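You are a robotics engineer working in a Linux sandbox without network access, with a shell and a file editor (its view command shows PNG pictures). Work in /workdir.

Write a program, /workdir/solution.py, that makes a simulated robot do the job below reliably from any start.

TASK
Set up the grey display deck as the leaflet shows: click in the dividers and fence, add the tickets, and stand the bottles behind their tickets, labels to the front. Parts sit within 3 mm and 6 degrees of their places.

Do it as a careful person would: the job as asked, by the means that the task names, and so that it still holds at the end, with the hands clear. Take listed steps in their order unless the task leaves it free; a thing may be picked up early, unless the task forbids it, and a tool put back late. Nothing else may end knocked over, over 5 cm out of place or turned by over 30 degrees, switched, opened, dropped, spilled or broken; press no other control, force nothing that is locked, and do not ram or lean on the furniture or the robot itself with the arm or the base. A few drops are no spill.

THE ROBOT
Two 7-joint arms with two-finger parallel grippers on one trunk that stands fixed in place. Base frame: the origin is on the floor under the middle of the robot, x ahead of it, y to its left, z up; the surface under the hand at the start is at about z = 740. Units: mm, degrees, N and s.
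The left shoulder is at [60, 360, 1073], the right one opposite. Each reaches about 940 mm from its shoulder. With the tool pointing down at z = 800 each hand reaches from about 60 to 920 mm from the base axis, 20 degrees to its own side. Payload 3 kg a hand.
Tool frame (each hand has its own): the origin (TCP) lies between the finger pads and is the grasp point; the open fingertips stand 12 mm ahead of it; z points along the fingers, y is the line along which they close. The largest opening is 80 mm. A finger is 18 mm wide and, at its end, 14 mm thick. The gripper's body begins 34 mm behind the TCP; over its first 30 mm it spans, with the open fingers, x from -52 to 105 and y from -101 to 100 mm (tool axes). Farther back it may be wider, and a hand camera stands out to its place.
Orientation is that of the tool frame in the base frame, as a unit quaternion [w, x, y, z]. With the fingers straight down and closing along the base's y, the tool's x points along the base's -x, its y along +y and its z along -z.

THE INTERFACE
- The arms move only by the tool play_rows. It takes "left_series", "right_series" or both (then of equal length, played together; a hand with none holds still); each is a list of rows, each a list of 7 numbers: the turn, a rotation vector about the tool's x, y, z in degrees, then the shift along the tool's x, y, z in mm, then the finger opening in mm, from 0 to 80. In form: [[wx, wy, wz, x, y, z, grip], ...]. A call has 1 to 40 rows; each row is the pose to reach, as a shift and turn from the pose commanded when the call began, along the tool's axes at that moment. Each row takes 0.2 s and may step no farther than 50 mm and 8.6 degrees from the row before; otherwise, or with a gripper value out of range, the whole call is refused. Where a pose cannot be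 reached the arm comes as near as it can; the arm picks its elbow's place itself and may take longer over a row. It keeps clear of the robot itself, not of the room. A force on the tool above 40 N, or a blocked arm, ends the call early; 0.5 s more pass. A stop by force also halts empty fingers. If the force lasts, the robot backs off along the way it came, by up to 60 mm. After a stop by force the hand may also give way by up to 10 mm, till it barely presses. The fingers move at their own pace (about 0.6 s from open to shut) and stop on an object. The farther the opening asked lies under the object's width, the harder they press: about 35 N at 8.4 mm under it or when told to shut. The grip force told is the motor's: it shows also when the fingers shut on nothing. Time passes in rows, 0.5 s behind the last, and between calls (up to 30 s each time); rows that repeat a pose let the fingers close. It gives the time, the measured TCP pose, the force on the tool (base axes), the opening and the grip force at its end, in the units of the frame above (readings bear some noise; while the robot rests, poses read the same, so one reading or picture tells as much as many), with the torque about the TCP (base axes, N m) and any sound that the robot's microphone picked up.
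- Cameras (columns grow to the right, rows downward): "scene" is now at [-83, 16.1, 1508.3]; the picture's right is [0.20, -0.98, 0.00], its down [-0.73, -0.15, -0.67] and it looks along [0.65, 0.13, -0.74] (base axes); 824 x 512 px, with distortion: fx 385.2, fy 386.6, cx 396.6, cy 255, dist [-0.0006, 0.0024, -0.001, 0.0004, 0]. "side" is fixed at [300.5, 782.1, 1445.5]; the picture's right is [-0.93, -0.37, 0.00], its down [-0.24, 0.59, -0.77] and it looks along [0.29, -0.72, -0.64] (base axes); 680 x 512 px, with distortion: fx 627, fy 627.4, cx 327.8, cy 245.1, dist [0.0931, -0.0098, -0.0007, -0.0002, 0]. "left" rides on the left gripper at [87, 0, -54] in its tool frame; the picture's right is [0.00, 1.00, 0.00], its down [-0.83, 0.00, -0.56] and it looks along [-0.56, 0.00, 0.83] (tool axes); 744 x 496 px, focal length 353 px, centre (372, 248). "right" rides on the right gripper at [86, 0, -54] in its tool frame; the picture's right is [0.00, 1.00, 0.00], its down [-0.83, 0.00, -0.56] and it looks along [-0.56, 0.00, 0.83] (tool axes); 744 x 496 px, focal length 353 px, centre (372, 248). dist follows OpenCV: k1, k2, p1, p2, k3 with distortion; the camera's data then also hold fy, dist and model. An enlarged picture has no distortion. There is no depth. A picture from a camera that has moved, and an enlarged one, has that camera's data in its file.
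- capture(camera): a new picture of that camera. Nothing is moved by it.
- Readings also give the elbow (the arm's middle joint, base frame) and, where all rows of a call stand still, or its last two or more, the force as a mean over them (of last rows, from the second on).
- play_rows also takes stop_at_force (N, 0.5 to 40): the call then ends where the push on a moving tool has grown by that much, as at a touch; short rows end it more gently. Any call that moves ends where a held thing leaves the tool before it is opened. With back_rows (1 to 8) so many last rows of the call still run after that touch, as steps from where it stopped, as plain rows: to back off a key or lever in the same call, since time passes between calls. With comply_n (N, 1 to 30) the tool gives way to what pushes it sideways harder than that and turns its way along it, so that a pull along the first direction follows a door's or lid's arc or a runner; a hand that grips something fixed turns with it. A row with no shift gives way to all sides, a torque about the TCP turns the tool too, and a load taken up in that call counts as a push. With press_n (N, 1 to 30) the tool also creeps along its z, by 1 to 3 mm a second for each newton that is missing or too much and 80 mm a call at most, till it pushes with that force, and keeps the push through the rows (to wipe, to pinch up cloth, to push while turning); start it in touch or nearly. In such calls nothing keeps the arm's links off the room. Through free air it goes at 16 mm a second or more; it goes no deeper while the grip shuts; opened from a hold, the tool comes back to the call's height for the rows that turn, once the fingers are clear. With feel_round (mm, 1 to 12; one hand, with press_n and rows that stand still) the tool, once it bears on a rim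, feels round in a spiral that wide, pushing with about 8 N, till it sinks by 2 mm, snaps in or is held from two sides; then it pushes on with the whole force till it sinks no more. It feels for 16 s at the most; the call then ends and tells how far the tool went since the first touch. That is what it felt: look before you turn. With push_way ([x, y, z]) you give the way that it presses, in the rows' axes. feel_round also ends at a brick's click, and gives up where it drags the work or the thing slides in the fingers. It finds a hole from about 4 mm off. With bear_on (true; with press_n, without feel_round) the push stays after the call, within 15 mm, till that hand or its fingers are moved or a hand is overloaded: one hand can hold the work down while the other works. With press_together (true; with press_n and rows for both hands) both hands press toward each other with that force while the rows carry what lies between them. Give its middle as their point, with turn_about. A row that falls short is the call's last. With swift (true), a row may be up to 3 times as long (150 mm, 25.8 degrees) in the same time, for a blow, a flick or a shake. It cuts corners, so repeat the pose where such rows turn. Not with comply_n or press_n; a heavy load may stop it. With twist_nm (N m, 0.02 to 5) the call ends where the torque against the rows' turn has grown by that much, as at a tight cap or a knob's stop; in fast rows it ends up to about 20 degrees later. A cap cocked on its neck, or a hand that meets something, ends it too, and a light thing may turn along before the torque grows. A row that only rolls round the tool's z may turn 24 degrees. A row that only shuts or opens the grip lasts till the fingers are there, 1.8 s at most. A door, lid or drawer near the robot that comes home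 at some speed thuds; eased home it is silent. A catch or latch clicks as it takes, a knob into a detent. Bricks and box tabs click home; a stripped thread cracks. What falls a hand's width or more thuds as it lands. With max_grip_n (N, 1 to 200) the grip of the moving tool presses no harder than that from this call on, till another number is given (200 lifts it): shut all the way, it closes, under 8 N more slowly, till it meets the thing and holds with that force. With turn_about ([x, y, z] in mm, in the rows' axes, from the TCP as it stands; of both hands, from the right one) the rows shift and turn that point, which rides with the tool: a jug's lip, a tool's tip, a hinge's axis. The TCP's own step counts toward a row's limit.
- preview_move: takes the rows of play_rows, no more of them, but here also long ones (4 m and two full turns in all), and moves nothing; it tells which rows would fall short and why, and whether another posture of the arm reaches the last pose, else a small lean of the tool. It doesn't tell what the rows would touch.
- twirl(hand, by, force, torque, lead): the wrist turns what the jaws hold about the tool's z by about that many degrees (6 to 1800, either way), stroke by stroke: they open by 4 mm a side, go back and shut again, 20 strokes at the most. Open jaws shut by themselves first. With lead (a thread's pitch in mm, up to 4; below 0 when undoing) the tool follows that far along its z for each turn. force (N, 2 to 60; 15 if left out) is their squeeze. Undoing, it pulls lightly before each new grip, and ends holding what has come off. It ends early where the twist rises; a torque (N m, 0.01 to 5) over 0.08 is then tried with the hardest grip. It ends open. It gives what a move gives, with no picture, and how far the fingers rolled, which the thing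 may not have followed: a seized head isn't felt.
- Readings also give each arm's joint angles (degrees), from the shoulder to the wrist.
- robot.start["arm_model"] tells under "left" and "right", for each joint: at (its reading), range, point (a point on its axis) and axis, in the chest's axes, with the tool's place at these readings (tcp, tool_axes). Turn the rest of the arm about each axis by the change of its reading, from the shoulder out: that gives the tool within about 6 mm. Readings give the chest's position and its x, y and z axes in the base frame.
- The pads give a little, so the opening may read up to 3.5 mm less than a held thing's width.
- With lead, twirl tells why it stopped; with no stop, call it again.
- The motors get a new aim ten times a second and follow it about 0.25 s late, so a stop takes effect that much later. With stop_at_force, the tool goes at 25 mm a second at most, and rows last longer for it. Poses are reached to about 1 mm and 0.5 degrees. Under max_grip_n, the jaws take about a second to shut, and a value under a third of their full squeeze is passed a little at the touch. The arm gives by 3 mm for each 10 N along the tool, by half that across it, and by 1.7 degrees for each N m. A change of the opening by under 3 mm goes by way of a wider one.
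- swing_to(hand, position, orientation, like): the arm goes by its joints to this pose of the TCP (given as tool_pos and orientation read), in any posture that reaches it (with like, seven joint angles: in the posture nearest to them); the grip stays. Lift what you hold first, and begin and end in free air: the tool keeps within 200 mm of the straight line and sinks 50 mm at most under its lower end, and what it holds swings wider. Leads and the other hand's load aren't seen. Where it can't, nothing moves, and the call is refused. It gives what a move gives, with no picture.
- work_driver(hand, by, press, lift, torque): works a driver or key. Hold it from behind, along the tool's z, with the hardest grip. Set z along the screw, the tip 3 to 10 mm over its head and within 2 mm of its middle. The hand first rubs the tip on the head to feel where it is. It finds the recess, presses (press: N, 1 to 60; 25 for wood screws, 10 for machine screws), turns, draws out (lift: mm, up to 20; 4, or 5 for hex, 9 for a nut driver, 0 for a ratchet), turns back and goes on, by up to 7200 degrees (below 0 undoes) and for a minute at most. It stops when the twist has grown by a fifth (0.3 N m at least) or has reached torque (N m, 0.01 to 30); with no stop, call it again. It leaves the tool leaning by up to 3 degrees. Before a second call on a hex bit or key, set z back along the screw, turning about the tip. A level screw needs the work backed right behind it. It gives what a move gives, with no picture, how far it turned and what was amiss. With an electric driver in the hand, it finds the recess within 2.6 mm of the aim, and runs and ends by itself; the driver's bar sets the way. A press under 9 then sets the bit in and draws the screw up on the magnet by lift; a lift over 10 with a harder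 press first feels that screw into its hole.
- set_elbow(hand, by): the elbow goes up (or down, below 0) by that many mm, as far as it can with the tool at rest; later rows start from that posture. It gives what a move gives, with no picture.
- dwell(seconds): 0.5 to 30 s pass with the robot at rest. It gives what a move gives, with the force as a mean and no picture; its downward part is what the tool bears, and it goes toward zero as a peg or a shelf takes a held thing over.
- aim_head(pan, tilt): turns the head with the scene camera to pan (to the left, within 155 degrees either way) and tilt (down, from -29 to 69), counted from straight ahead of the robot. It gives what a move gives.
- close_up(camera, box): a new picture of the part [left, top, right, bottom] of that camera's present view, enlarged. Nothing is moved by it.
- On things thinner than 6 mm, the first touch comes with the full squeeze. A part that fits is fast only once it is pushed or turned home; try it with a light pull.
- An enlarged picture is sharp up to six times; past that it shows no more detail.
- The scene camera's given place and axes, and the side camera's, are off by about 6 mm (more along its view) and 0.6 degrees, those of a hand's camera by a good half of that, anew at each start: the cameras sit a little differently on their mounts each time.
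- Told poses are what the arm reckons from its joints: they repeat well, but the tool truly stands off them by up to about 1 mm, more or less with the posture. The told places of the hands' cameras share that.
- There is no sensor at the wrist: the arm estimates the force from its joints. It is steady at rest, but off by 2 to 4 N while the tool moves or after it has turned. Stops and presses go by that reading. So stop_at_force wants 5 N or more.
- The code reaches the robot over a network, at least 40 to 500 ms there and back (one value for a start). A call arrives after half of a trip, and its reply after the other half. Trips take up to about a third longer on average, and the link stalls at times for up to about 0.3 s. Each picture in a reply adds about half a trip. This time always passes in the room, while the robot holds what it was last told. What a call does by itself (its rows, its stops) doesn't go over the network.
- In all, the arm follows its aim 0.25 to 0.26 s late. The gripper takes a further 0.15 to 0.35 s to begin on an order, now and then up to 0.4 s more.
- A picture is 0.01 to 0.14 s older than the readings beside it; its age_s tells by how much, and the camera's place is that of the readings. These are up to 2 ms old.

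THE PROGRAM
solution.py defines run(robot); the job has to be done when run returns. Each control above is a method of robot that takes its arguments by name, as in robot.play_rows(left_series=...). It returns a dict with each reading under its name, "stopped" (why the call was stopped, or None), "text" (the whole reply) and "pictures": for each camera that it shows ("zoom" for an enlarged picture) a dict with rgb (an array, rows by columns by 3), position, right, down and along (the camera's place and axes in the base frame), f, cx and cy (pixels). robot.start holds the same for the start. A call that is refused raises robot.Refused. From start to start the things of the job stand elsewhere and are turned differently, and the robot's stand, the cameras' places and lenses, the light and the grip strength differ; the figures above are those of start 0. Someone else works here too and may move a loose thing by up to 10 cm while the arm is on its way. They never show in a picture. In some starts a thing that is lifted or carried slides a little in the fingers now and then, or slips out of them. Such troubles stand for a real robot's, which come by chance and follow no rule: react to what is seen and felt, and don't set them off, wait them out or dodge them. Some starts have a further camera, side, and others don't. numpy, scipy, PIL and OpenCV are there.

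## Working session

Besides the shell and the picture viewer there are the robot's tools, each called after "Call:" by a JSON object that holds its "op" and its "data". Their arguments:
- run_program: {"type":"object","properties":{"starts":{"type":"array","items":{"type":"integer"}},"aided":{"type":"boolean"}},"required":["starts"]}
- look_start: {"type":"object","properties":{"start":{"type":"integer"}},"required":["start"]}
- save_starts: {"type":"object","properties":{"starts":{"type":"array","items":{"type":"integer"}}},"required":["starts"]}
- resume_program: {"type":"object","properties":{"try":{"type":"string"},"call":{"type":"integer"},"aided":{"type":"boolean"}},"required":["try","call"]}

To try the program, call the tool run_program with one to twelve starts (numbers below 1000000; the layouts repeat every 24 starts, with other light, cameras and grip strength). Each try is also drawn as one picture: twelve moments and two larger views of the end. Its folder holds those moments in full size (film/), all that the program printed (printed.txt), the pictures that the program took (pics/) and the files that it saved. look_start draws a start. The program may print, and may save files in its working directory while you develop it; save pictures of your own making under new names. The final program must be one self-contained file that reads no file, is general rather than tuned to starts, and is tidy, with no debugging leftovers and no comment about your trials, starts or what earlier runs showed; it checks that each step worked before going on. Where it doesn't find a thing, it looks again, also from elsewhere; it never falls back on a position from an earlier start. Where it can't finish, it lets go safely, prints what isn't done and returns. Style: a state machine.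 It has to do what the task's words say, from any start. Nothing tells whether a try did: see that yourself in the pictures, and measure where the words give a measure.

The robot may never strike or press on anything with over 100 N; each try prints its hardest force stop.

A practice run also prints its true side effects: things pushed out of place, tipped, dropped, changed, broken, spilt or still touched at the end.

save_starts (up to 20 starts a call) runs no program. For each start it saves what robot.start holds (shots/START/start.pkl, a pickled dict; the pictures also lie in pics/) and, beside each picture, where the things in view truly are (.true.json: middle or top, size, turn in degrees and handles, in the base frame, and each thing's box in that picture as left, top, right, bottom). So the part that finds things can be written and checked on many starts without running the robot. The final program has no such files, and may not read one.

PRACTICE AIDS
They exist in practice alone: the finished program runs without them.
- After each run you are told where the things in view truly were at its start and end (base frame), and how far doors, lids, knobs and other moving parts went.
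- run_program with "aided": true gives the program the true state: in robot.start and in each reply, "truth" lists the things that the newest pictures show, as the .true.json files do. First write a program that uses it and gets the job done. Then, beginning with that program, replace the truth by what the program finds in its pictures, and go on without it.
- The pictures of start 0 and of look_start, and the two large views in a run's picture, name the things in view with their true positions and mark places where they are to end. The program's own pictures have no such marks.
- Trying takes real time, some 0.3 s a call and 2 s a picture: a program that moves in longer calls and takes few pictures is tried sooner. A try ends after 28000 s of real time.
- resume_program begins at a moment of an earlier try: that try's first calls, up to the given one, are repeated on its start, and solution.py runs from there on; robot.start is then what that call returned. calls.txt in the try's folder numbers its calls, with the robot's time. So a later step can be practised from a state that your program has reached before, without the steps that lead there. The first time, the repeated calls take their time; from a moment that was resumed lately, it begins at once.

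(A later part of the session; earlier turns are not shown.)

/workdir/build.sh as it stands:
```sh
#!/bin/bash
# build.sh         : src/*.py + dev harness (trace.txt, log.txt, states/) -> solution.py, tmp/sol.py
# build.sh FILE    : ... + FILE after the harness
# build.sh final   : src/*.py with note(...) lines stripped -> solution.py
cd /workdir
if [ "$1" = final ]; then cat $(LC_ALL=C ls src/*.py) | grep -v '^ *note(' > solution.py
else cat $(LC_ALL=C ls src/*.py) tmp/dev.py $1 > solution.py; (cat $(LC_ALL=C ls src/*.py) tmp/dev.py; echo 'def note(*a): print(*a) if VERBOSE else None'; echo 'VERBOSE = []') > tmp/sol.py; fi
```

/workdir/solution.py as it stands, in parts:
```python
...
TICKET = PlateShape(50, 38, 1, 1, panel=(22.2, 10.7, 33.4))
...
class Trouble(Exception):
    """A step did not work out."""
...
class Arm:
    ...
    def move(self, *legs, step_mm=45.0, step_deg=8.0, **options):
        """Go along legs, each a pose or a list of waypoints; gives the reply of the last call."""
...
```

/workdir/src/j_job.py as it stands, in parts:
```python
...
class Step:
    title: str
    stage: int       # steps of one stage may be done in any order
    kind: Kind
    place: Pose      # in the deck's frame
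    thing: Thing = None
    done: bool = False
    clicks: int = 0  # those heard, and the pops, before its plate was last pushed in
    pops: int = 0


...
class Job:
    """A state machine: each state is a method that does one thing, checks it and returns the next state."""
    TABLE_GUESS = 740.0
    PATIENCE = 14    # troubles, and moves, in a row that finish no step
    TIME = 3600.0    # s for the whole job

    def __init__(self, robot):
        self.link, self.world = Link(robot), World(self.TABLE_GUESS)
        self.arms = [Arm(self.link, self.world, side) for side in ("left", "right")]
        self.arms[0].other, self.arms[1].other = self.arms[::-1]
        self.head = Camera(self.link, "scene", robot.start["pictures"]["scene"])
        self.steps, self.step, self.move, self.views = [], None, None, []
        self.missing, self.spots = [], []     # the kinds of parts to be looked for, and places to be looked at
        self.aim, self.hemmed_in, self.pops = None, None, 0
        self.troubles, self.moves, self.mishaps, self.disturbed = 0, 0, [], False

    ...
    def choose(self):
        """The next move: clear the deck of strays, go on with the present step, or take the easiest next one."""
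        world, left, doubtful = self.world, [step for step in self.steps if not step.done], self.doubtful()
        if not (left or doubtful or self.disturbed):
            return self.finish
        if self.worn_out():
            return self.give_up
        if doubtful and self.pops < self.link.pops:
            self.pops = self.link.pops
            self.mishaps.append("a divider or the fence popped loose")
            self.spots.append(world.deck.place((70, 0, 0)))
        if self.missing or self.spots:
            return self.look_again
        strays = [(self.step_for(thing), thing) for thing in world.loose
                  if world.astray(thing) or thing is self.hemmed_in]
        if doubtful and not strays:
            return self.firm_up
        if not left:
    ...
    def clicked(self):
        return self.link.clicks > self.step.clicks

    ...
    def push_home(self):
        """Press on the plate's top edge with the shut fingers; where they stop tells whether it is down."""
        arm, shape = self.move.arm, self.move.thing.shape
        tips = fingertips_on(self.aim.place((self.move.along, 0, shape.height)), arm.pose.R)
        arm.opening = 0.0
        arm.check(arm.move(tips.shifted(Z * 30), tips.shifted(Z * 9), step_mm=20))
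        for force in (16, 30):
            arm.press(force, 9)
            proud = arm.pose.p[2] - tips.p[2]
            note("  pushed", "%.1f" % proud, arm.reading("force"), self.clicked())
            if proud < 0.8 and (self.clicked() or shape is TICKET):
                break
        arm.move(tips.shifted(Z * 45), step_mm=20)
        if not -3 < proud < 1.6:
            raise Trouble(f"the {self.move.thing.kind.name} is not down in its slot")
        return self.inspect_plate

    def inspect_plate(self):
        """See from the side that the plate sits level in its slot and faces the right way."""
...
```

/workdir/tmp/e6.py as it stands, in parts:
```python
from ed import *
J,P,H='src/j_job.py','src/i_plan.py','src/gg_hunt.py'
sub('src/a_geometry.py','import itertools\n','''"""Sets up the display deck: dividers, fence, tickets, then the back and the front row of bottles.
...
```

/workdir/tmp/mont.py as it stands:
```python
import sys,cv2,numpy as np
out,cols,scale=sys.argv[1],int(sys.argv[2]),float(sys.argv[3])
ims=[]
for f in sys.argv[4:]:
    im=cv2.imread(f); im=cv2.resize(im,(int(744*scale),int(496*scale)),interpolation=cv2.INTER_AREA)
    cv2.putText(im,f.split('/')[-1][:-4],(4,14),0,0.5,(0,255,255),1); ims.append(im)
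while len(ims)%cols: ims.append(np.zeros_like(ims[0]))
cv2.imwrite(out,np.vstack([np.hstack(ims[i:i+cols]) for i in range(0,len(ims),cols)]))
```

```bash
cd /workdir && python3 - <<'EOF'
def edit(p, pairs):
    s=open(p).read()
    for a,b in pairs:
        assert s.count(a)==1,(a,s.count(a))
        s=s.replace(a,b)
    open(p,'w').write(s)
edit('src/j_job.py', [
('''            raise Trouble(f"the {self.move.thing.kind.name} is not down in its slot")
''','''            raise Trouble(f"the {self.move.thing.kind.name} is not down in its slot")
        if self.move.grasp.width and shape is not TICKET and not self.clicked():     # else it may have been fast
            raise Trouble(f"the {self.move.thing.kind.name} did not click in")
'''),
("PATIENCE = 14 ","PATIENCE = 24 "),
('''    clicks: int = 0  # those heard, and the pops, before its plate was last pushed in
    pops: int = 0
''','''    clicks: int = 0  # how many had been heard before its plate was last pushed in
    pops: int = 0    # likewise
'''),
('''        self.aim, self.hemmed_in, self.pops = None, None, 0
''','''        self.aim, self.hemmed_in, self.pops_noticed = None, None, 0
'''),
('''        if doubtful and self.pops < self.link.pops:
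            self.pops = self.link.pops
''','''        if doubtful and self.pops_noticed < self.link.pops:
            self.pops_noticed = self.link.pops
'''),
])
edit('src/j_job.py', [
('''        if self.move.grasp.width and shape is not TICKET and not self.clicked():     # else it may have been fast
''','''        just_inserted = self.move.grasp.width > 0
        if just_inserted and shape is not TICKET and not self.clicked():
'''),
])
EOF
./build.sh; python3 tmp/lint.py; ./build.sh final && python3 -m py_compile solution.py && grep -n "note\|TRUE\|DESCRIBE\|traceback\|six()\|open(" solution.py; awk 'length>120' solution.py; diff bak/13/solution.py solution.py; mkdir -p bak/14 && cp -r src solution.py bak/14/
```

```text
unused def __matmul__
unused local edges {'eye'}
unused def __call__
attrs never read set()
2671 lines
12a13
>     choose, after a pop   -> look_again -> choose -> firm_up -> push_home, or approach to take a bottle out
818c819
<     """The robot, with its newest readings."""
---
>     """The robot, with its newest readings and a count of the clicks and pops that it has heard."""
821c822,823
<         self.robot, self.readings, self.clicked = robot, dict(robot.start), False
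---
>         self.robot, self.readings = robot, dict(robot.start)
>         self.clicks, self.pops = 0, 0     # a divider or the fence clicks as it takes, and pops as it lets go
826,827c828,830
<         self.clicked |= any(line.startswith("heard") and ("snap" in line or "click" in line)
<                             for line in reply["text"].splitlines())
---
>         heard = " ".join(line for line in reply["text"].splitlines() if line.startswith("heard"))
>         self.clicks += heard.count("snap") + heard.count("click")
>         self.pops += heard.count("pop")
1620a1624,1635
> def fingertips_on(point, R):
>     """The pose in which the shut fingers, turned so, rest on a point."""
>     return Pose(point - R[:, 2] * HandShape.TIP + Z * 9 * abs(R[2, 0]), R)
> 
> 
> def top_presses(shape, x):
>     """The shut fingers on a standing plate's top edge, so far from its middle; they lean only along the plate."""
>     turns = [(yaw, tilt) for yaw in (0, 180) for tilt in (0, 15, -15, 30, -30)] + [(90, 0), (-90, 0)]
>     return [Grasp(fingertips_on(np.array([x, 0, shape.height]), pointing_down(Z, yaw, tilt).R), 0, 0,
>                   abs(x) / 30 + abs(tilt) / 20, False) for yaw, tilt in turns]
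> 
> 
1680a1696
>     along: float = 0.0       # how far from a plate's middle the fingers press it home
1898a1915,1923
>     def press(self):
>         """The move that presses a plate home where it stands in its slot; None if the hand has no room."""
>         shape = self.thing.shape
>         moves = [replace(move, target=self.goal, along=x) for x in spaced(shape, 0) if abs(x) < shape.length / 2 - 15
>                  for move in self.holds(self.goal, top_presses(shape, x))]
>         return cheapest(move for move in moves if all(
>             self.obstacles.room(hand(0), (self.goal @ move.grasp.pose).shifted(Z * rise)) > 6
>             for rise in range(0, 150, 15)))
> 
1956a1982,1983
>     clicks: int = 0  # how many had been heard before its plate was last pushed in
>     pops: int = 0    # likewise
1975c2002
<     PATIENCE = 14    # troubles, and moves, in a row that finish no step
---
>     PATIENCE = 24    # troubles, and moves, in a row that finish no step
1985c2012
<         self.aim, self.hemmed_in = None, None
---
>         self.aim, self.hemmed_in, self.pops_noticed = None, None, 0
2225a2253,2258
>     def doubtful(self):
>         """While a click is owing, the steps whose divider or fence may have popped loose since it was pushed in."""
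>         clicked = [step for step in self.steps if step.done and step.kind.shape in (DIVIDER, FENCE)]
>         owing = len(clicked) > self.link.clicks - self.link.pops
>         return [step for step in clicked[::-1] if owing and step.pops < self.link.pops]
> 
2228,2229c2261,2262
<         world, left = self.world, [step for step in self.steps if not step.done]
<         if not left and not self.disturbed:
---
>         world, left, doubtful = self.world, [step for step in self.steps if not step.done], self.doubtful()
>         if not (left or doubtful or self.disturbed):
2232a2266,2269
>         if doubtful and self.pops_noticed < self.link.pops:
>             self.pops_noticed = self.link.pops
>             self.mishaps.append("a divider or the fence popped loose")
>             self.spots.append(world.deck.place((70, 0, 0)))
2234a2272,2275
>         strays = [(self.step_for(thing), thing) for thing in world.loose
>                   if world.astray(thing) or thing is self.hemmed_in]
>         if doubtful and not strays:
>             return self.firm_up
2238,2239d2278
<         strays = [(self.step_for(thing), thing) for thing in world.loose
<                   if world.astray(thing) or thing is self.hemmed_in]
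2255a2295,2316
>     def firm_up(self):
>         """Press a doubtful plate home again; if the hand can get at none, take a bottle out of its way."""
>         world = self.world
>         self.moves += 1
>         for step in self.doubtful():
>             self.move = self.planners(step, step.thing)[0].press()
>             if self.move:
>                 self.loosen(step.thing)
>                 self.step, step.clicks, step.pops = step, self.link.clicks, self.link.pops
>                 arm = self.use(self.move.arm)
>                 arm.opening = 0.0
>                 arm.travel((self.move.target @ self.move.grasp.pose).shifted(Z * 45))
>                 self.look_at_deck(arm, step.thing, self.move.target)
>                 return self.push_home
>         for step in self.steps[::-1]:
>             if step.done and step.kind.shape is BOTTLE:
>                 self.move = Planner(world, self.arms, step.thing, self.goal(step), step.thing.pose.p).next_move(False)
>                 if self.move:
>                     self.loosen(step.thing)
>                     return self.approach
>         raise Trouble("there is no way to press the loose part home")
> 
2433a2495,2497
>     def clicked(self):
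>         return self.link.clicks > self.step.clicks
> 
2436c2500
<         arm, self.link.clicked = self.move.arm, False
---
>         arm, self.step.clicks, self.step.pops = self.move.arm, self.link.clicks, self.link.pops
2438c2502
<         if self.height_left() > 5.5 and not self.link.clicked:
---
>         if self.height_left() > 5.5 and not self.clicked():
2441c2505
<         if self.height_left() > 5.5 and not self.link.clicked:
---
>         if self.height_left() > 5.5 and not self.clicked():
2466c2530
<         return self.inspect_plate if self.link.clicked else self.push_home
---
>         return self.inspect_plate if self.clicked() else self.push_home
2471,2472c2535
<         tips = Pose(self.aim.place(Z * shape.height), arm.pose.R)
<         tips = tips.shifted(tips.p - tips.place(Z * HandShape.TIP) + Z * 9 * abs(tips.R[2, 0]))
---
>         tips = fingertips_on(self.aim.place((self.move.along, 0, shape.height)), arm.pose.R)
2478c2541
<             if proud < 0.8 and (self.link.clicked or shape is TICKET):
---
>             if proud < 0.8 and (self.clicked() or shape is TICKET):
2482a2546,2548
>         just_inserted = self.move.grasp.width > 0
>         if just_inserted and shape is not TICKET and not self.clicked():
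>             raise Trouble(f"the {self.move.thing.kind.name} did not click in")
2595c2661,2662
<         left = [step.title for step in self.steps if not step.done] if self.steps else ["everything"]
---
>         left = [step.title for step in self.steps if not step.done or step in self.doubtful()]
>         left = left if self.steps else ["everything"]
```

Call:
{"op": "run_program", "data": {"starts": [312,313,314,315,316,317]}}

```text
start 312: the program ran to its end; ended at 889 s after 556 calls; force stops 0; side effects: none; picture: runs/045_start312/film.png
truly, at the start (base frame, mm): pine price ticket middle [504.0, 95.0, 759.0], turned -77.0 degrees; small pine disinfectant bottle middle [597.0, 241.0, 762.0], turned -91.0 degrees; small pine disinfectant bottle middle [623.0, 402.0, 763.0], turned -92.0 degrees; whitener price ticket middle [520.0, -68.0, 759.0], turned 35.0 degrees; small fabric whitener bottle middle [626.0, 313.0, 762.0], turned -91.0 degrees; small fabric whitener bottle middle [438.0, -46.0, 762.0], turned -173.0 degrees; rose price ticket middle [564.0, 151.0, 759.0], turned -97.0 degrees; small rose floor cleaner bottle middle [795.0, 378.0, 763.0], turned -175.0 degrees; small rose floor cleaner bottle middle [755.0, 235.0, 811.0], turned 40.0 degrees; lane divider middle [719.0, -121.0, 769.0], turned -105.0 degrees; lane divider middle [705.0, -177.0, 769.0], turned -78.0 degrees; front fence middle [588.0, -245.0, 756.0], turned -9.0 degrees; thumb nut middle [680.0, 493.0, 747.0], turned 90.0 degrees; offer peg middle [560.0, 558.0, 752.0], turned 90.0 degrees; offer peg middle [620.0, 558.0, 752.0], turned 90.0 degrees; thumb nut middle [710.0, 555.0, 747.0], turned 90.0 degrees
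truly, at the end (base frame, mm): pine price ticket middle [601.0, 121.0, 769.0], turned -90.0 degrees; small pine disinfectant bottle middle [672.0, 120.0, 829.0], turned -90.0 degrees; small pine disinfectant bottle middle [729.0, 121.0, 829.0], turned -91.0 degrees; whitener price ticket middle [601.0, 50.0, 769.0], turned -90.0 degrees; small fabric whitener bottle middle [673.0, 50.0, 829.0], turned -90.0 degrees; small fabric whitener bottle middle [728.0, 51.0, 829.0], turned -89.0 degrees; rose price ticket middle [601.0, -20.0, 769.0], turned -90.0 degrees; small rose floor cleaner bottle middle [673.0, -21.0, 829.0], turned -89.0 degrees; small rose floor cleaner bottle middle [730.0, -20.0, 829.0], turned -91.0 degrees; lane divider middle [705.0, 15.0, 779.0], turned -90.0 degrees; lane divider middle [705.0, 85.0, 779.0], turned -90.0 degrees; front fence middle [630.0, 50.0, 766.0], turned 90.0 degrees; offer peg middle [560.0, 558.0, 752.0], turned 90.0 degrees; drink mix name block middle [560.0, 645.0, 756.0], turned -85.0 degrees; offer peg middle [620.0, 558.0, 752.0], turned 90.0 degrees
The display is set up.
Troubles on the way: the rose bottle is not where it was; the rose bottle is not in its place.

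start 313: the program ran to its end; ended at 838 s after 472 calls; force stops 0; side effects: none; picture: runs/045_start313/film.png
truly, at the start (base frame, mm): pine price ticket middle [540.0, -15.0, 759.0], turned 112.0 degrees; small pine disinfectant bottle middle [597.0, 176.0, 762.0], turned -84.0 degrees; small pine disinfectant bottle middle [627.0, 366.0, 763.0], turned -87.0 degrees; whitener price ticket middle [483.0, -55.0, 759.0], turned -76.0 degrees; small fabric whitener bottle middle [580.0, 267.0, 762.0], turned -91.0 degrees; small fabric whitener bottle middle [470.0, -180.0, 762.0], turned -178.0 degrees; rose price ticket middle [547.0, 72.0, 759.0], turned -86.0 degrees; small rose floor cleaner bottle middle [787.0, 315.0, 763.0], turned -168.0 degrees; small rose floor cleaner bottle middle [748.0, 186.0, 811.0], turned 40.0 degrees; lane divider middle [734.0, -181.0, 769.0], turned -95.0 degrees; lane divider middle [594.0, -195.0, 769.0], turned -61.0 degrees; front fence middle [721.0, -306.0, 756.0], turned -1.0 degrees; thumb nut middle [680.0, 443.0, 747.0], turned 90.0 degrees; shelf display leaflet middle [914.0, 5.0, 873.0], turned -91.0 degrees
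truly, at the end (base frame, mm): pine price ticket middle [601.0, 71.0, 769.0], turned -90.0 degrees; small pine disinfectant bottle middle [729.0, 70.0, 829.0], turned -91.0 degrees; small pine disinfectant bottle middle [672.0, 71.0, 829.0], turned -90.0 degrees; whitener price ticket middle [601.0, 0.0, 769.0], turned -90.0 degrees; small fabric whitener bottle middle [730.0, 1.0, 829.0], turned -90.0 degrees; small fabric whitener bottle middle [672.0, 0.0, 829.0], turned -90.0 degrees; rose price ticket middle [601.0, -70.0, 769.0], turned -90.0 degrees; small rose floor cleaner bottle middle [672.0, -70.0, 829.0], turned -91.0 degrees; small rose floor cleaner bottle middle [729.0, -71.0, 829.0], turned -92.0 degrees; lane divider middle [704.0, 36.0, 779.0], turned -90.0 degrees; lane divider middle [705.0, -35.0, 779.0], turned -90.0 degrees; front fence middle [630.0, 0.0, 766.0], turned 90.0 degrees; offer peg middle [560.0, 508.0, 752.0], turned 90.0 degrees; drink mix name block middle [560.0, 595.0, 756.0], turned -85.0 degrees; offer peg middle [620.0, 508.0, 752.0], turned 90.0 degrees; pine name block middle [632.0, 595.0, 756.0], turned -88.0 degrees
The display is set up.

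start 314: the program ran to its end; ended at 1025 s after 504 calls; force stops 0; side effects: none; picture: runs/045_start314/film.png
truly, at the start (base frame, mm): pine price ticket middle [577.0, 126.0, 759.0], turned -168.0 degrees; small pine disinfectant bottle middle [665.0, 260.0, 762.0], turned -92.0 degrees; small pine disinfectant bottle middle [682.0, 465.0, 763.0], turned -85.0 degrees; whitener price ticket middle [648.0, -86.0, 759.0], turned -130.0 degrees; small fabric whitener bottle middle [681.0, 376.0, 762.0], turned -89.0 degrees; small fabric whitener bottle middle [571.0, -118.0, 762.0], turned -177.0 degrees; rose price ticket middle [598.0, 180.0, 759.0], turned -91.0 degrees; small rose floor cleaner bottle middle [889.0, 434.0, 763.0], turned 149.0 degrees; small rose floor cleaner bottle middle [795.0, 291.0, 811.0], turned 45.0 degrees; lane divider middle [742.0, -66.0, 769.0], turned -110.0 degrees; lane divider middle [769.0, -120.0, 769.0], turned -87.0 degrees; front fence middle [753.0, -216.0, 756.0], turned -27.0 degrees; offer peg middle [610.0, 608.0, 752.0], turned 90.0 degrees; thumb nut middle [730.0, 543.0, 747.0], turned 90.0 degrees; offer peg middle [670.0, 608.0, 752.0], turned 90.0 degrees
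truly, at the end (base frame, mm): pine price ticket middle [651.0, 170.0, 769.0], turned -90.0 degrees; small pine disinfectant bottle middle [779.0, 170.0, 829.0], turned -90.0 degrees; small pine disinfectant bottle middle [723.0, 171.0, 829.0], turned -90.0 degrees; whitener price ticket middle [651.0, 100.0, 769.0], turned -90.0 degrees; small fabric whitener bottle middle [780.0, 100.0, 829.0], turned -89.0 degrees; small fabric whitener bottle middle [723.0, 101.0, 829.0], turned -90.0 degrees; rose price ticket middle [651.0, 29.0, 769.0], turned -90.0 degrees; small rose floor cleaner bottle middle [722.0, 30.0, 829.0], turned -90.0 degrees; small rose floor cleaner bottle middle [779.0, 30.0, 829.0], turned -91.0 degrees; lane divider middle [755.0, 135.0, 779.0], turned -90.0 degrees; lane divider middle [755.0, 65.0, 779.0], turned -90.0 degrees; front fence middle [680.0, 100.0, 766.0], turned 90.0 degrees; offer peg middle [610.0, 608.0, 752.0], turned 90.0 degrees
The display is set up.
Troubles on the way: the divider slipped out of the fingers; the pine ticket slipped out of the fingers.

start 315: the program ran to its end; ended at 762 s after 481 calls; force stops 0; side effects: none; picture: runs/045_start315/film.png
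truly, at the start (base frame, mm): pine price ticket middle [559.0, 139.0, 759.0], turned -152.0 degrees; small pine disinfectant bottle middle [627.0, 322.0, 762.0], turned -92.0 degrees; small pine disinfectant bottle middle [608.0, 525.0, 763.0], turned -83.0 degrees; whitener price ticket middle [582.0, 55.0, 759.0], turned -80.0 degrees; small fabric whitener bottle middle [648.0, 416.0, 762.0], turned -86.0 degrees; small fabric whitener bottle middle [601.0, -64.0, 762.0], turned -179.0 degrees; rose price ticket middle [598.0, 207.0, 759.0], turned -93.0 degrees; small rose floor cleaner bottle middle [874.0, 481.0, 763.0], turned -173.0 degrees; small rose floor cleaner bottle middle [779.0, 392.0, 811.0], turned 165.0 degrees; lane divider middle [718.0, -14.0, 769.0], turned -95.0 degrees; lane divider middle [726.0, -66.0, 769.0], turned -101.0 degrees; front fence middle [843.0, -148.0, 756.0], turned 24.0 degrees
truly, at the end (base frame, mm): pine price ticket middle [651.0, 221.0, 769.0], turned -90.0 degrees; small pine disinfectant bottle middle [779.0, 221.0, 829.0], turned -92.0 degrees; small pine disinfectant bottle middle [722.0, 220.0, 829.0], turned -89.0 degrees; whitener price ticket middle [651.0, 150.0, 769.0], turned -90.0 degrees; small fabric whitener bottle middle [722.0, 151.0, 829.0], turned -89.0 degrees; small fabric whitener bottle middle [779.0, 151.0, 829.0], turned -89.0 degrees; rose price ticket middle [651.0, 80.0, 769.0], turned -90.0 degrees; small rose floor cleaner bottle middle [722.0, 80.0, 829.0], turned -90.0 degrees; small rose floor cleaner bottle middle [780.0, 80.0, 829.0], turned -90.0 degrees; lane divider middle [754.0, 186.0, 779.0], turned -90.0 degrees; lane divider middle [754.0, 115.0, 779.0], turned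 -90.0 degrees; front fence middle [680.0, 150.0, 766.0], turned 90.0 degrees; offer peg middle [610.0, 658.0, 752.0], turned 90.0 degrees
The display is set up.

start 316: the program ran to its end; ended at 808 s after 467 calls; force stops 0; side effects: none; picture: runs/045_start316/film.png
truly, at the start (base frame, mm): pine price ticket middle [523.0, 74.0, 759.0], turned -61.0 degrees; small pine disinfectant bottle middle [621.0, 220.0, 762.0], turned -92.0 degrees; small pine disinfectant bottle middle [622.0, 414.0, 763.0], turned -91.0 degrees; whitener price ticket middle [557.0, -51.0, 759.0], turned -92.0 degrees; small fabric whitener bottle middle [592.0, 325.0, 762.0], turned -85.0 degrees; small fabric whitener bottle middle [454.0, -64.0, 762.0], turned -160.0 degrees; rose price ticket middle [534.0, 146.0, 759.0], turned -151.0 degrees; small rose floor cleaner bottle middle [843.0, 372.0, 763.0], turned 171.0 degrees; small rose floor cleaner bottle middle [757.0, 243.0, 811.0], turned 44.0 degrees; lane divider middle [645.0, -113.0, 769.0], turned -99.0 degrees; lane divider middle [601.0, -169.0, 769.0], turned -76.0 degrees; front fence middle [704.0, -264.0, 756.0], turned -27.0 degrees
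truly, at the end (base frame, mm): pine price ticket middle [601.0, 121.0, 769.0], turned -90.0 degrees; small pine disinfectant bottle middle [730.0, 121.0, 829.0], turned -92.0 degrees; small pine disinfectant bottle middle [674.0, 121.0, 829.0], turned -90.0 degrees; whitener price ticket middle [601.0, 51.0, 769.0], turned -90.0 degrees; small fabric whitener bottle middle [729.0, 51.0, 829.0], turned -89.0 degrees; small fabric whitener bottle middle [672.0, 50.0, 829.0], turned -91.0 degrees; rose price ticket middle [601.0, -20.0, 769.0], turned -90.0 degrees; small rose floor cleaner bottle middle [673.0, -20.0, 829.0], turned -90.0 degrees; small rose floor cleaner bottle middle [729.0, -20.0, 829.0], turned -91.0 degrees; lane divider middle [704.0, 15.0, 779.0], turned -90.0 degrees; lane divider middle [704.0, 86.0, 779.0], turned -90.0 degrees; front fence middle [630.0, 50.0, 766.0], turned 90.0 degrees; offer peg middle [560.0, 558.0, 752.0], turned 90.0 degrees; drink mix name block middle [560.0, 645.0, 756.0], turned -85.0 degrees; offer peg middle [620.0, 558.0, 752.0], turned 90.0 degrees
The display is set up.

start 317: the program ran to its end; ended at 897 s after 533 calls; force stops 0; side effects: none; picture: runs/045_start317/film.png
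truly, at the start (base frame, mm): pine price ticket middle [572.0, 95.0, 759.0], turned -37.0 degrees; small pine disinfectant bottle middle [634.0, 285.0, 762.0], turned -92.0 degrees; small pine disinfectant bottle middle [696.0, 470.0, 763.0], turned -81.0 degrees; whitener price ticket middle [656.0, -85.0, 759.0], turned -77.0 degrees; small fabric whitener bottle middle [675.0, 364.0, 762.0], turned -91.0 degrees; small fabric whitener bottle middle [557.0, -141.0, 762.0], turned 158.0 degrees; rose price ticket middle [569.0, 176.0, 759.0], turned 20.0 degrees; small rose floor cleaner bottle middle [897.0, 426.0, 763.0], turned -159.0 degrees; small rose floor cleaner bottle middle [802.0, 294.0, 811.0], turned 41.0 degrees; lane divider middle [768.0, -68.0, 769.0], turned -79.0 degrees; lane divider middle [752.0, -118.0, 769.0], turned -88.0 degrees; front fence middle [828.0, -199.0, 756.0], turned -7.0 degrees
truly, at the end (base frame, mm): pine price ticket middle [651.0, 171.0, 769.0], turned -90.0 degrees; small pine disinfectant bottle middle [722.0, 170.0, 829.0], turned -90.0 degrees; small pine disinfectant bottle middle [779.0, 171.0, 829.0], turned -90.0 degrees; whitener price ticket middle [651.0, 100.0, 769.0], turned -90.0 degrees; small fabric whitener bottle middle [779.0, 101.0, 829.0], turned -90.0 degrees; small fabric whitener bottle middle [721.0, 102.0, 829.0], turned -90.0 degrees; rose price ticket middle [651.0, 29.0, 769.0], turned -90.0 degrees; small rose floor cleaner bottle middle [720.0, 30.0, 829.0], turned -89.0 degrees; small rose floor cleaner bottle middle [780.0, 29.0, 829.0], turned -91.0 degrees; lane divider middle [754.0, 65.0, 779.0], turned -90.0 degrees; lane divider middle [754.0, 136.0, 779.0], turned -90.0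 degrees; front fence middle [680.0, 100.0, 766.0], turned 90.0 degrees; offer peg middle [610.0, 608.0, 752.0], turned 90.0 degrees
The display is set up.
```

```bash
cd /workdir; P=runs/045_start312/pics; ls $P/*zoom.png | xargs -n1 basename | tr '\n' ' '; F=$(ls $P/*zoom.png | awk 'NR>27' | head -30); python3 tmp/mont.py tmp/m312.png 6 0.36 $F
```

```text
005_zoom.png 006_zoom.png 053_zoom.png 054_zoom.png 066_zoom.png 071_zoom.png 082_zoom.png 094_zoom.png 100_zoom.png 110_zoom.png 121_zoom.png 125_zoom.png 136_zoom.png 147_zoom.png 155_zoom.png 169_zoom.png 180_zoom.png 186_zoom.png 200_zoom.png 213_zoom.png 221_zoom.png 235_zoom.png 247_zoom.png 251_zoom.png 260_zoom.png 294_zoom.png 299_zoom.png 308_zoom.png 321_zoom.png 349_zoom.png 353_zoom.png 360_zoom.png 388_zoom.png 393_zoom.png 401_zoom.png 414_zoom.png 445_zoom.png 450_zoom.png 460_zoom.png 492_zoom.png 504_zoom.png 508_zoom.png 517_zoom.png 531_zoom.png 543_zoom.png 548_zoom.png 557_zoom.png 569_zoom.png 583_zoom.png 588_zoom.png 595_zoom.png 604_zoom.png 
```

View /workdir/tmp/m312.png

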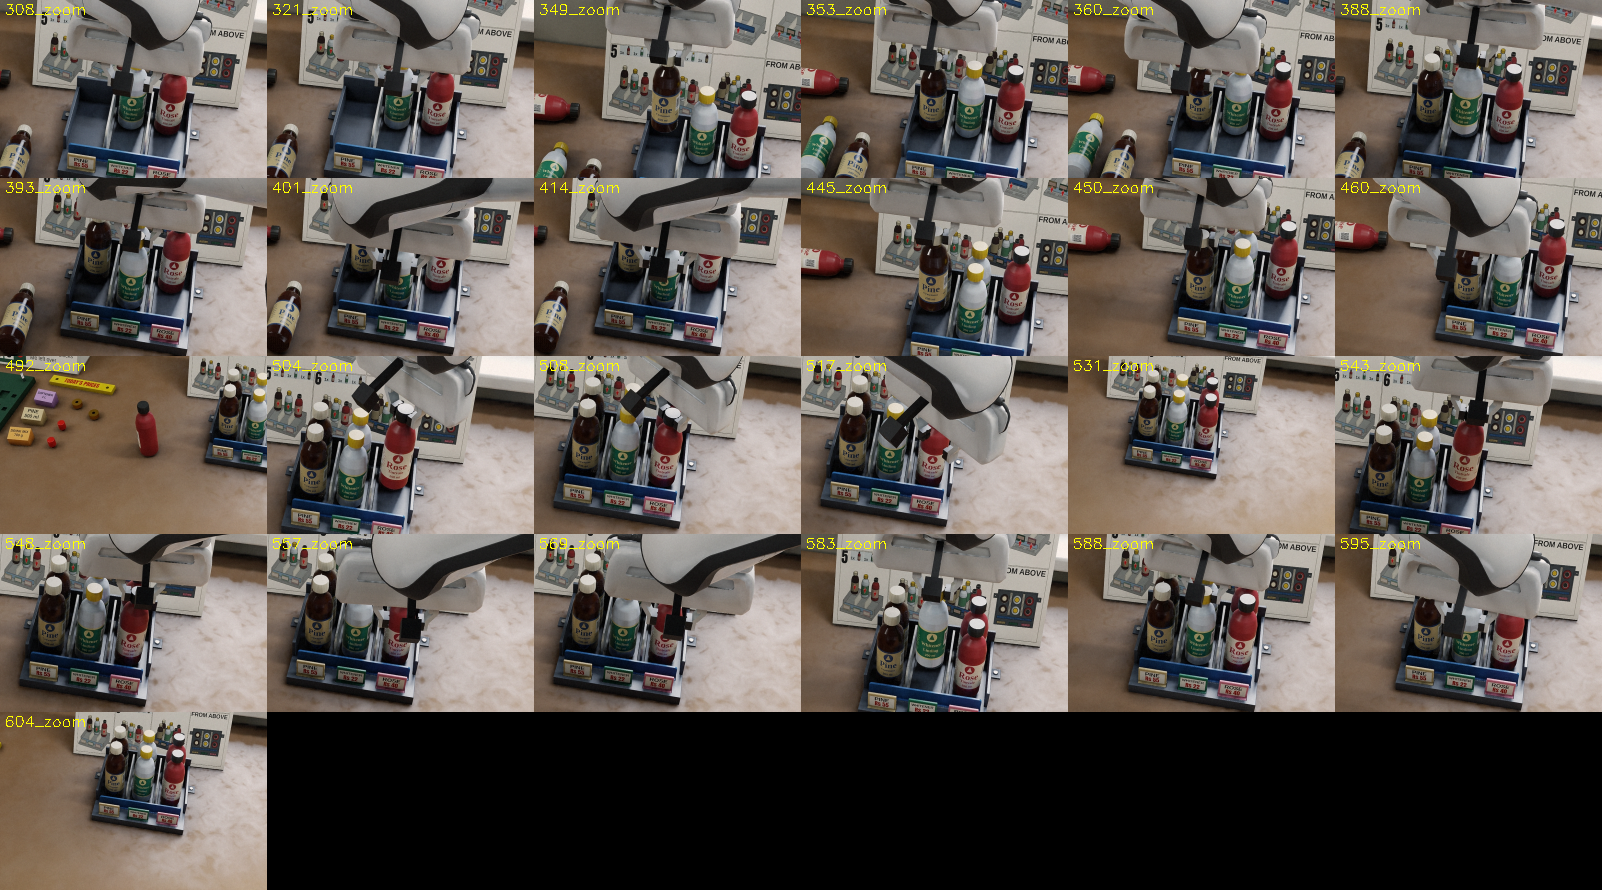

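Call:
{"op": "run_program", "data": {"starts": [318,319,320,321,322,323]}}

```text
start 318: the program ran to its end; ended at 847 s after 485 calls; force stops 0; side effects: none; picture: runs/046_start318/film.png
truly, at the start (base frame, mm): pine price ticket middle [565.0, 93.0, 759.0], turned -117.0 degrees; small pine disinfectant bottle middle [681.0, 292.0, 762.0], turned -89.0 degrees; small pine disinfectant bottle middle [683.0, 446.0, 763.0], turned -89.0 degrees; whitener price ticket middle [563.0, -5.0, 759.0], turned -81.0 degrees; small fabric whitener bottle middle [676.0, 363.0, 762.0], turned -91.0 degrees; small fabric whitener bottle middle [564.0, -147.0, 762.0], turned -179.0 degrees; rose price ticket middle [514.0, 100.0, 759.0], turned -66.0 degrees; small rose floor cleaner bottle middle [825.0, 419.0, 763.0], turned -172.0 degrees; small rose floor cleaner bottle middle [807.0, 286.0, 811.0], turned 45.0 degrees; lane divider middle [732.0, -61.0, 769.0], turned -91.0 degrees; lane divider middle [779.0, -123.0, 769.0], turned -73.0 degrees; front fence middle [841.0, -202.0, 756.0], turned 12.0 degrees; offer peg middle [610.0, 608.0, 752.0], turned 90.0 degrees; thumb nut middle [730.0, 543.0, 747.0], turned 90.0 degrees; offer peg middle [670.0, 608.0, 752.0], turned 90.0 degrees; thumb nut middle [760.0, 605.0, 747.0], turned 90.0 degrees
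truly, at the end (base frame, mm): pine price ticket middle [651.0, 170.0, 769.0], turned -90.0 degrees; small pine disinfectant bottle middle [723.0, 170.0, 829.0], turned -91.0 degrees; small pine disinfectant bottle middle [780.0, 171.0, 829.0], turned -91.0 degrees; whitener price ticket middle [651.0, 100.0, 769.0], turned -90.0 degrees; small fabric whitener bottle middle [723.0, 100.0, 829.0], turned -90.0 degrees; small fabric whitener bottle middle [779.0, 100.0, 829.0], turned -89.0 degrees; rose price ticket middle [651.0, 30.0, 769.0], turned -90.0 degrees; small rose floor cleaner bottle middle [723.0, 29.0, 829.0], turned -90.0 degrees; small rose floor cleaner bottle middle [779.0, 29.0, 829.0], turned -91.0 degrees; lane divider middle [755.0, 135.0, 779.0], turned -90.0 degrees; lane divider middle [755.0, 65.0, 779.0], turned -90.0 degrees; front fence middle [680.0, 100.0, 766.0], turned 90.0 degrees; offer peg middle [610.0, 608.0, 752.0], turned 90.0 degrees
The display is set up.
Troubles on the way: the left arm was stopped: stopped in row 1 (left hand): the held thing left the tool; the commanded pose is now the measured one.

start 319: the program ran to its end; ended at 988 s after 492 calls; force stops 0; side effects: none; picture: runs/046_start319/film.png
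truly, at the start (base frame, mm): pine price ticket middle [559.0, 40.0, 759.0], turned -72.0 degrees; small pine disinfectant bottle middle [681.0, 293.0, 762.0], turned -89.0 degrees; small pine disinfectant bottle middle [655.0, 450.0, 763.0], turned -97.0 degrees; whitener price ticket middle [600.0, 80.0, 759.0], turned -81.0 degrees; small fabric whitener bottle middle [675.0, 364.0, 762.0], turned -91.0 degrees; small fabric whitener bottle middle [546.0, -117.0, 762.0], turned 162.0 degrees; rose price ticket middle [555.0, 170.0, 759.0], turned 140.0 degrees; small rose floor cleaner bottle middle [893.0, 424.0, 763.0], turned -156.0 degrees; small rose floor cleaner bottle middle [803.0, 283.0, 811.0], turned 44.0 degrees; lane divider middle [776.0, -72.0, 769.0], turned -102.0 degrees; lane divider middle [722.0, -115.0, 769.0], turned -92.0 degrees; front fence middle [762.0, -189.0, 756.0], turned 20.0 degrees
truly, at the end (base frame, mm): pine price ticket middle [651.0, 171.0, 769.0], turned -90.0 degrees; small pine disinfectant bottle middle [723.0, 171.0, 829.0], turned -90.0 degrees; small pine disinfectant bottle middle [778.0, 172.0, 829.0], turned -89.0 degrees; whitener price ticket middle [651.0, 100.0, 769.0], turned -90.0 degrees; small fabric whitener bottle middle [722.0, 101.0, 829.0], turned -89.0 degrees; small fabric whitener bottle middle [779.0, 100.0, 829.0], turned -88.0 degrees; rose price ticket middle [651.0, 29.0, 769.0], turned -90.0 degrees; small rose floor cleaner bottle middle [722.0, 30.0, 829.0], turned -90.0 degrees; small rose floor cleaner bottle middle [780.0, 29.0, 829.0], turned -90.0 degrees; lane divider middle [754.0, 136.0, 779.0], turned -90.0 degrees; lane divider middle [754.0, 65.0, 779.0], turned -90.0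 degrees; front fence middle [680.0, 100.0, 766.0], turned 90.0 degrees; offer peg middle [610.0, 608.0, 752.0], turned 90.0 degrees
The display is set up.

start 320: the program ran to its end; ended at 802 s after 471 calls; force stops 0; side effects: none; picture: runs/046_start320/film.png
truly, at the start (base frame, mm): pine price ticket middle [592.0, 86.0, 759.0], turned -67.0 degrees; small pine disinfectant bottle middle [668.0, 234.0, 762.0], turned -86.0 degrees; small pine disinfectant bottle middle [656.0, 413.0, 763.0], turned -105.0 degrees; whitener price ticket middle [583.0, -68.0, 759.0], turned -74.0 degrees; small fabric whitener bottle middle [676.0, 313.0, 762.0], turned -91.0 degrees; small fabric whitener bottle middle [490.0, -64.0, 762.0], turned 148.0 degrees; rose price ticket middle [617.0, 157.0, 759.0], turned 125.0 degrees; small rose floor cleaner bottle middle [808.0, 385.0, 763.0], turned 170.0 degrees; small rose floor cleaner bottle middle [801.0, 226.0, 811.0], turned 49.0 degrees; lane divider middle [696.0, -109.0, 769.0], turned -111.0 degrees; lane divider middle [777.0, -161.0, 769.0], turned -88.0 degrees; front fence middle [763.0, -224.0, 756.0], turned 9.0 degrees; thumb nut middle [730.0, 493.0, 747.0], turned 90.0 degrees; offer peg middle [610.0, 558.0, 752.0], turned 90.0 degrees; offer peg middle [670.0, 558.0, 752.0], turned 90.0 degrees; thumb nut middle [760.0, 555.0, 747.0], turned 90.0 degrees
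truly, at the end (base frame, mm): pine price ticket middle [651.0, 121.0, 769.0], turned -90.0 degrees; small pine disinfectant bottle middle [723.0, 121.0, 829.0], turned -90.0 degrees; small pine disinfectant bottle middle [780.0, 121.0, 829.0], turned -90.0 degrees; whitener price ticket middle [651.0, 50.0, 769.0], turned -90.0 degrees; small fabric whitener bottle middle [779.0, 51.0, 829.0], turned -88.0 degrees; small fabric whitener bottle middle [723.0, 50.0, 829.0], turned -90.0 degrees; rose price ticket middle [651.0, -20.0, 769.0], turned -90.0 degrees; small rose floor cleaner bottle middle [780.0, -20.0, 829.0], turned -90.0 degrees; small rose floor cleaner bottle middle [723.0, -20.0, 829.0], turned -90.0 degrees; lane divider middle [755.0, 15.0, 779.0], turned -90.0 degrees; lane divider middle [755.0, 85.0, 779.0], turned -90.0 degrees; front fence middle [680.0, 50.0, 766.0], turned 90.0 degrees; offer peg middle [610.0, 558.0, 752.0], turned 90.0 degrees; drink mix name block middle [610.0, 645.0, 756.0], turned -85.0 degrees
The display is set up.

start 321: the program ran to its end; ended at 1208 s after 545 calls; force stops 0; side effects: none; picture: runs/046_start321/film.png
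truly, at the start (base frame, mm): pine price ticket middle [546.0, 42.0, 759.0], turned -98.0 degrees; small pine disinfectant bottle middle [625.0, 236.0, 762.0], turned -94.0 degrees; small pine disinfectant bottle middle [586.0, 417.0, 763.0], turned -88.0 degrees; whitener price ticket middle [560.0, -19.0, 759.0], turned 149.0 degrees; small fabric whitener bottle middle [636.0, 325.0, 762.0], turned -84.0 degrees; small fabric whitener bottle middle [490.0, -144.0, 762.0], turned 151.0 degrees; rose price ticket middle [563.0, 137.0, 759.0], turned 136.0 degrees; small rose floor cleaner bottle middle [832.0, 358.0, 763.0], turned 178.0 degrees; small rose floor cleaner bottle middle [755.0, 235.0, 811.0], turned 40.0 degrees; lane divider middle [677.0, -113.0, 769.0], turned -90.0 degrees; lane divider middle [690.0, -171.0, 769.0], turned -109.0 degrees; front fence middle [610.0, -253.0, 756.0], turned -2.0 degrees; thumb nut middle [680.0, 493.0, 747.0], turned 90.0 degrees; offer peg middle [560.0, 558.0, 752.0], turned 90.0 degrees; offer peg middle [620.0, 558.0, 752.0], turned 90.0 degrees; thumb nut middle [710.0, 555.0, 747.0], turned 90.0 degrees
truly, at the end (base frame, mm): pine price ticket middle [601.0, 121.0, 769.0], turned -90.0 degrees; small pine disinfectant bottle middle [673.0, 121.0, 829.0], turned -90.0 degrees; small pine disinfectant bottle middle [728.0, 121.0, 829.0], turned -90.0 degrees; whitener price ticket middle [601.0, 51.0, 769.0], turned -90.0 degrees; small fabric whitener bottle middle [728.0, 50.0, 829.0], turned -90.0 degrees; small fabric whitener bottle middle [672.0, 50.0, 829.0], turned -89.0 degrees; rose price ticket middle [601.0, -20.0, 769.0], turned -90.0 degrees; small rose floor cleaner bottle middle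 [673.0, -20.0, 829.0], turned -90.0 degrees; small rose floor cleaner bottle middle [730.0, -20.0, 829.0], turned -90.0 degrees; lane divider middle [704.0, 86.0, 779.0], turned -90.0 degrees; lane divider middle [704.0, 15.0, 779.0], turned -90.0 degrees; front fence middle [630.0, 50.0, 766.0], turned 90.0 degrees; offer peg middle [560.0, 558.0, 752.0], turned 90.0 degrees; drink mix name block middle [560.0, 645.0, 756.0], turned -85.0 degrees; offer peg middle [620.0, 558.0, 752.0], turned 90.0 degrees
The display is set up.
Troubles on the way: the divider slipped out of the fingers; the right arm was stopped: stopped in row 9 (right hand): the held thing left the tool; the commanded pose is now the measured one.

start 322: the program ran to its end; ended at 868 s after 526 calls; force stops 0; side effects: none; picture: runs/046_start322/film.png
truly, at the start (base frame, mm): pine price ticket middle [590.0, -76.0, 759.0], turned -65.0 degrees; small pine disinfectant bottle middle [681.0, 143.0, 762.0], turned -89.0 degrees; small pine disinfectant bottle middle [668.0, 315.0, 763.0], turned -92.0 degrees; whitener price ticket middle [595.0, -149.0, 759.0], turned -104.0 degrees; small fabric whitener bottle middle [682.0, 222.0, 762.0], turned -97.0 degrees; small fabric whitener bottle middle [511.0, -159.0, 762.0], turned -174.0 degrees; rose price ticket middle [554.0, 1.0, 759.0], turned -161.0 degrees; small rose floor cleaner bottle middle [900.0, 261.0, 763.0], turned 169.0 degrees; small rose floor cleaner bottle middle [806.0, 151.0, 811.0], turned 42.0 degrees; lane divider middle [689.0, -218.0, 769.0], turned -114.0 degrees; lane divider middle [751.0, -287.0, 769.0], turned -91.0 degrees; front fence middle [703.0, -321.0, 756.0], turned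 3.0 degrees; offer peg middle [610.0, 458.0, 752.0], turned 90.0 degrees; thumb nut middle [730.0, 393.0, 747.0], turned 90.0 degrees; offer peg middle [670.0, 458.0, 752.0], turned 90.0 degrees
truly, at the end (base frame, mm): pine price ticket middle [651.0, 21.0, 769.0], turned -90.0 degrees; small pine disinfectant bottle middle [722.0, 21.0, 829.0], turned -90.0 degrees; small pine disinfectant bottle middle [779.0, 21.0, 829.0], turned -89.0 degrees; whitener price ticket middle [651.0, -49.0, 769.0], turned -90.0 degrees; small fabric whitener bottle middle [723.0, -50.0, 829.0], turned -90.0 degrees; small fabric whitener bottle middle [779.0, -50.0, 829.0], turned -89.0 degrees; rose price ticket middle [651.0, -120.0, 769.0], turned -90.0 degrees; small rose floor cleaner bottle middle [721.0, -121.0, 829.0], turned -90.0 degrees; small rose floor cleaner bottle middle [779.0, -121.0, 829.0], turned -91.0 degrees; lane divider middle [755.0, -85.0, 779.0], turned -90.0 degrees; lane divider middle [755.0, -14.0, 779.0], turned -90.0 degrees; front fence middle [680.0, -50.0, 766.0], turned 90.0 degrees; drink mix name block middle [610.0, 545.0, 756.0], turned -85.0 degrees; offer peg middle [610.0, 458.0, 752.0], turned 90.0 degrees
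The display is set up.
Troubles on the way: the pine bottle is not where it was.

start 323: the program ran to its end; ended at 989 s after 579 calls; force stops 0; side effects: none; picture: runs/046_start323/film.png
truly, at the start (base frame, mm): pine price ticket middle [524.0, 136.0, 759.0], turned -95.0 degrees; small pine disinfectant bottle middle [570.0, 279.0, 762.0], turned -95.0 degrees; small pine disinfectant bottle middle [620.0, 457.0, 763.0], turned -89.0 degrees; whitener price ticket middle [539.0, 26.0, 759.0], turned -34.0 degrees; small fabric whitener bottle middle [619.0, 368.0, 762.0], turned -90.0 degrees; small fabric whitener bottle middle [461.0, -41.0, 762.0], turned -177.0 degrees; rose price ticket middle [480.0, 190.0, 759.0], turned 0.0 degrees; small rose floor cleaner bottle middle [845.0, 425.0, 763.0], turned -156.0 degrees; small rose floor cleaner bottle middle [719.0, 286.0, 811.0], turned 55.0 degrees; lane divider middle [647.0, -69.0, 769.0], turned -116.0 degrees; lane divider middle [737.0, -136.0, 769.0], turned -92.0 degrees; front fence middle [738.0, -209.0, 756.0], turned -26.0 degrees; thumb nut middle [680.0, 543.0, 747.0], turned 90.0 degrees; offer peg middle [560.0, 608.0, 752.0], turned 90.0 degrees; offer peg middle [620.0, 608.0, 752.0], turned 90.0 degrees; thumb nut middle [710.0, 605.0, 747.0], turned 90.0 degrees
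truly, at the end (base frame, mm): pine price ticket middle [601.0, 171.0, 769.0], turned -90.0 degrees; small pine disinfectant bottle middle [729.0, 170.0, 829.0], turned -90.0 degrees; small pine disinfectant bottle middle [673.0, 170.0, 829.0], turned -90.0 degrees; whitener price ticket middle [601.0, 100.0, 769.0], turned -90.0 degrees; small fabric whitener bottle middle [729.0, 99.0, 829.0], turned -89.0 degrees; small fabric whitener bottle middle [672.0, 100.0, 829.0], turned -89.0 degrees; rose price ticket middle [601.0, 30.0, 769.0], turned -90.0 degrees; small rose floor cleaner bottle middle [672.0, 30.0, 829.0], turned -90.0 degrees; small rose floor cleaner bottle middle [730.0, 30.0, 829.0], turned -90.0 degrees; lane divider middle [705.0, 135.0, 779.0], turned -90.0 degrees; lane divider middle [705.0, 65.0, 779.0], turned -90.0 degrees; front fence middle [630.0, 100.0, 766.0], turned 90.0 degrees; offer peg middle [560.0, 608.0, 752.0], turned 90.0 degrees; drink mix name block middle [560.0, 695.0, 756.0], turned -85.0 degrees; offer peg middle [620.0, 608.0, 752.0], turned 90.0 degrees
The display is set up.
Troubles on the way: the left arm was stopped: stopped in row 9 (left hand): the held thing left the tool; the commanded pose is now the measured one; the left arm was stopped: stopped in row 8 (left hand): the held thing left the tool; the commanded pose is now the measured one; the rose bottle slipped out of the fingers.
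```

```bash
cd /workdir; cmp solution.py bak/14/solution.py && echo same
```

```text
same
```

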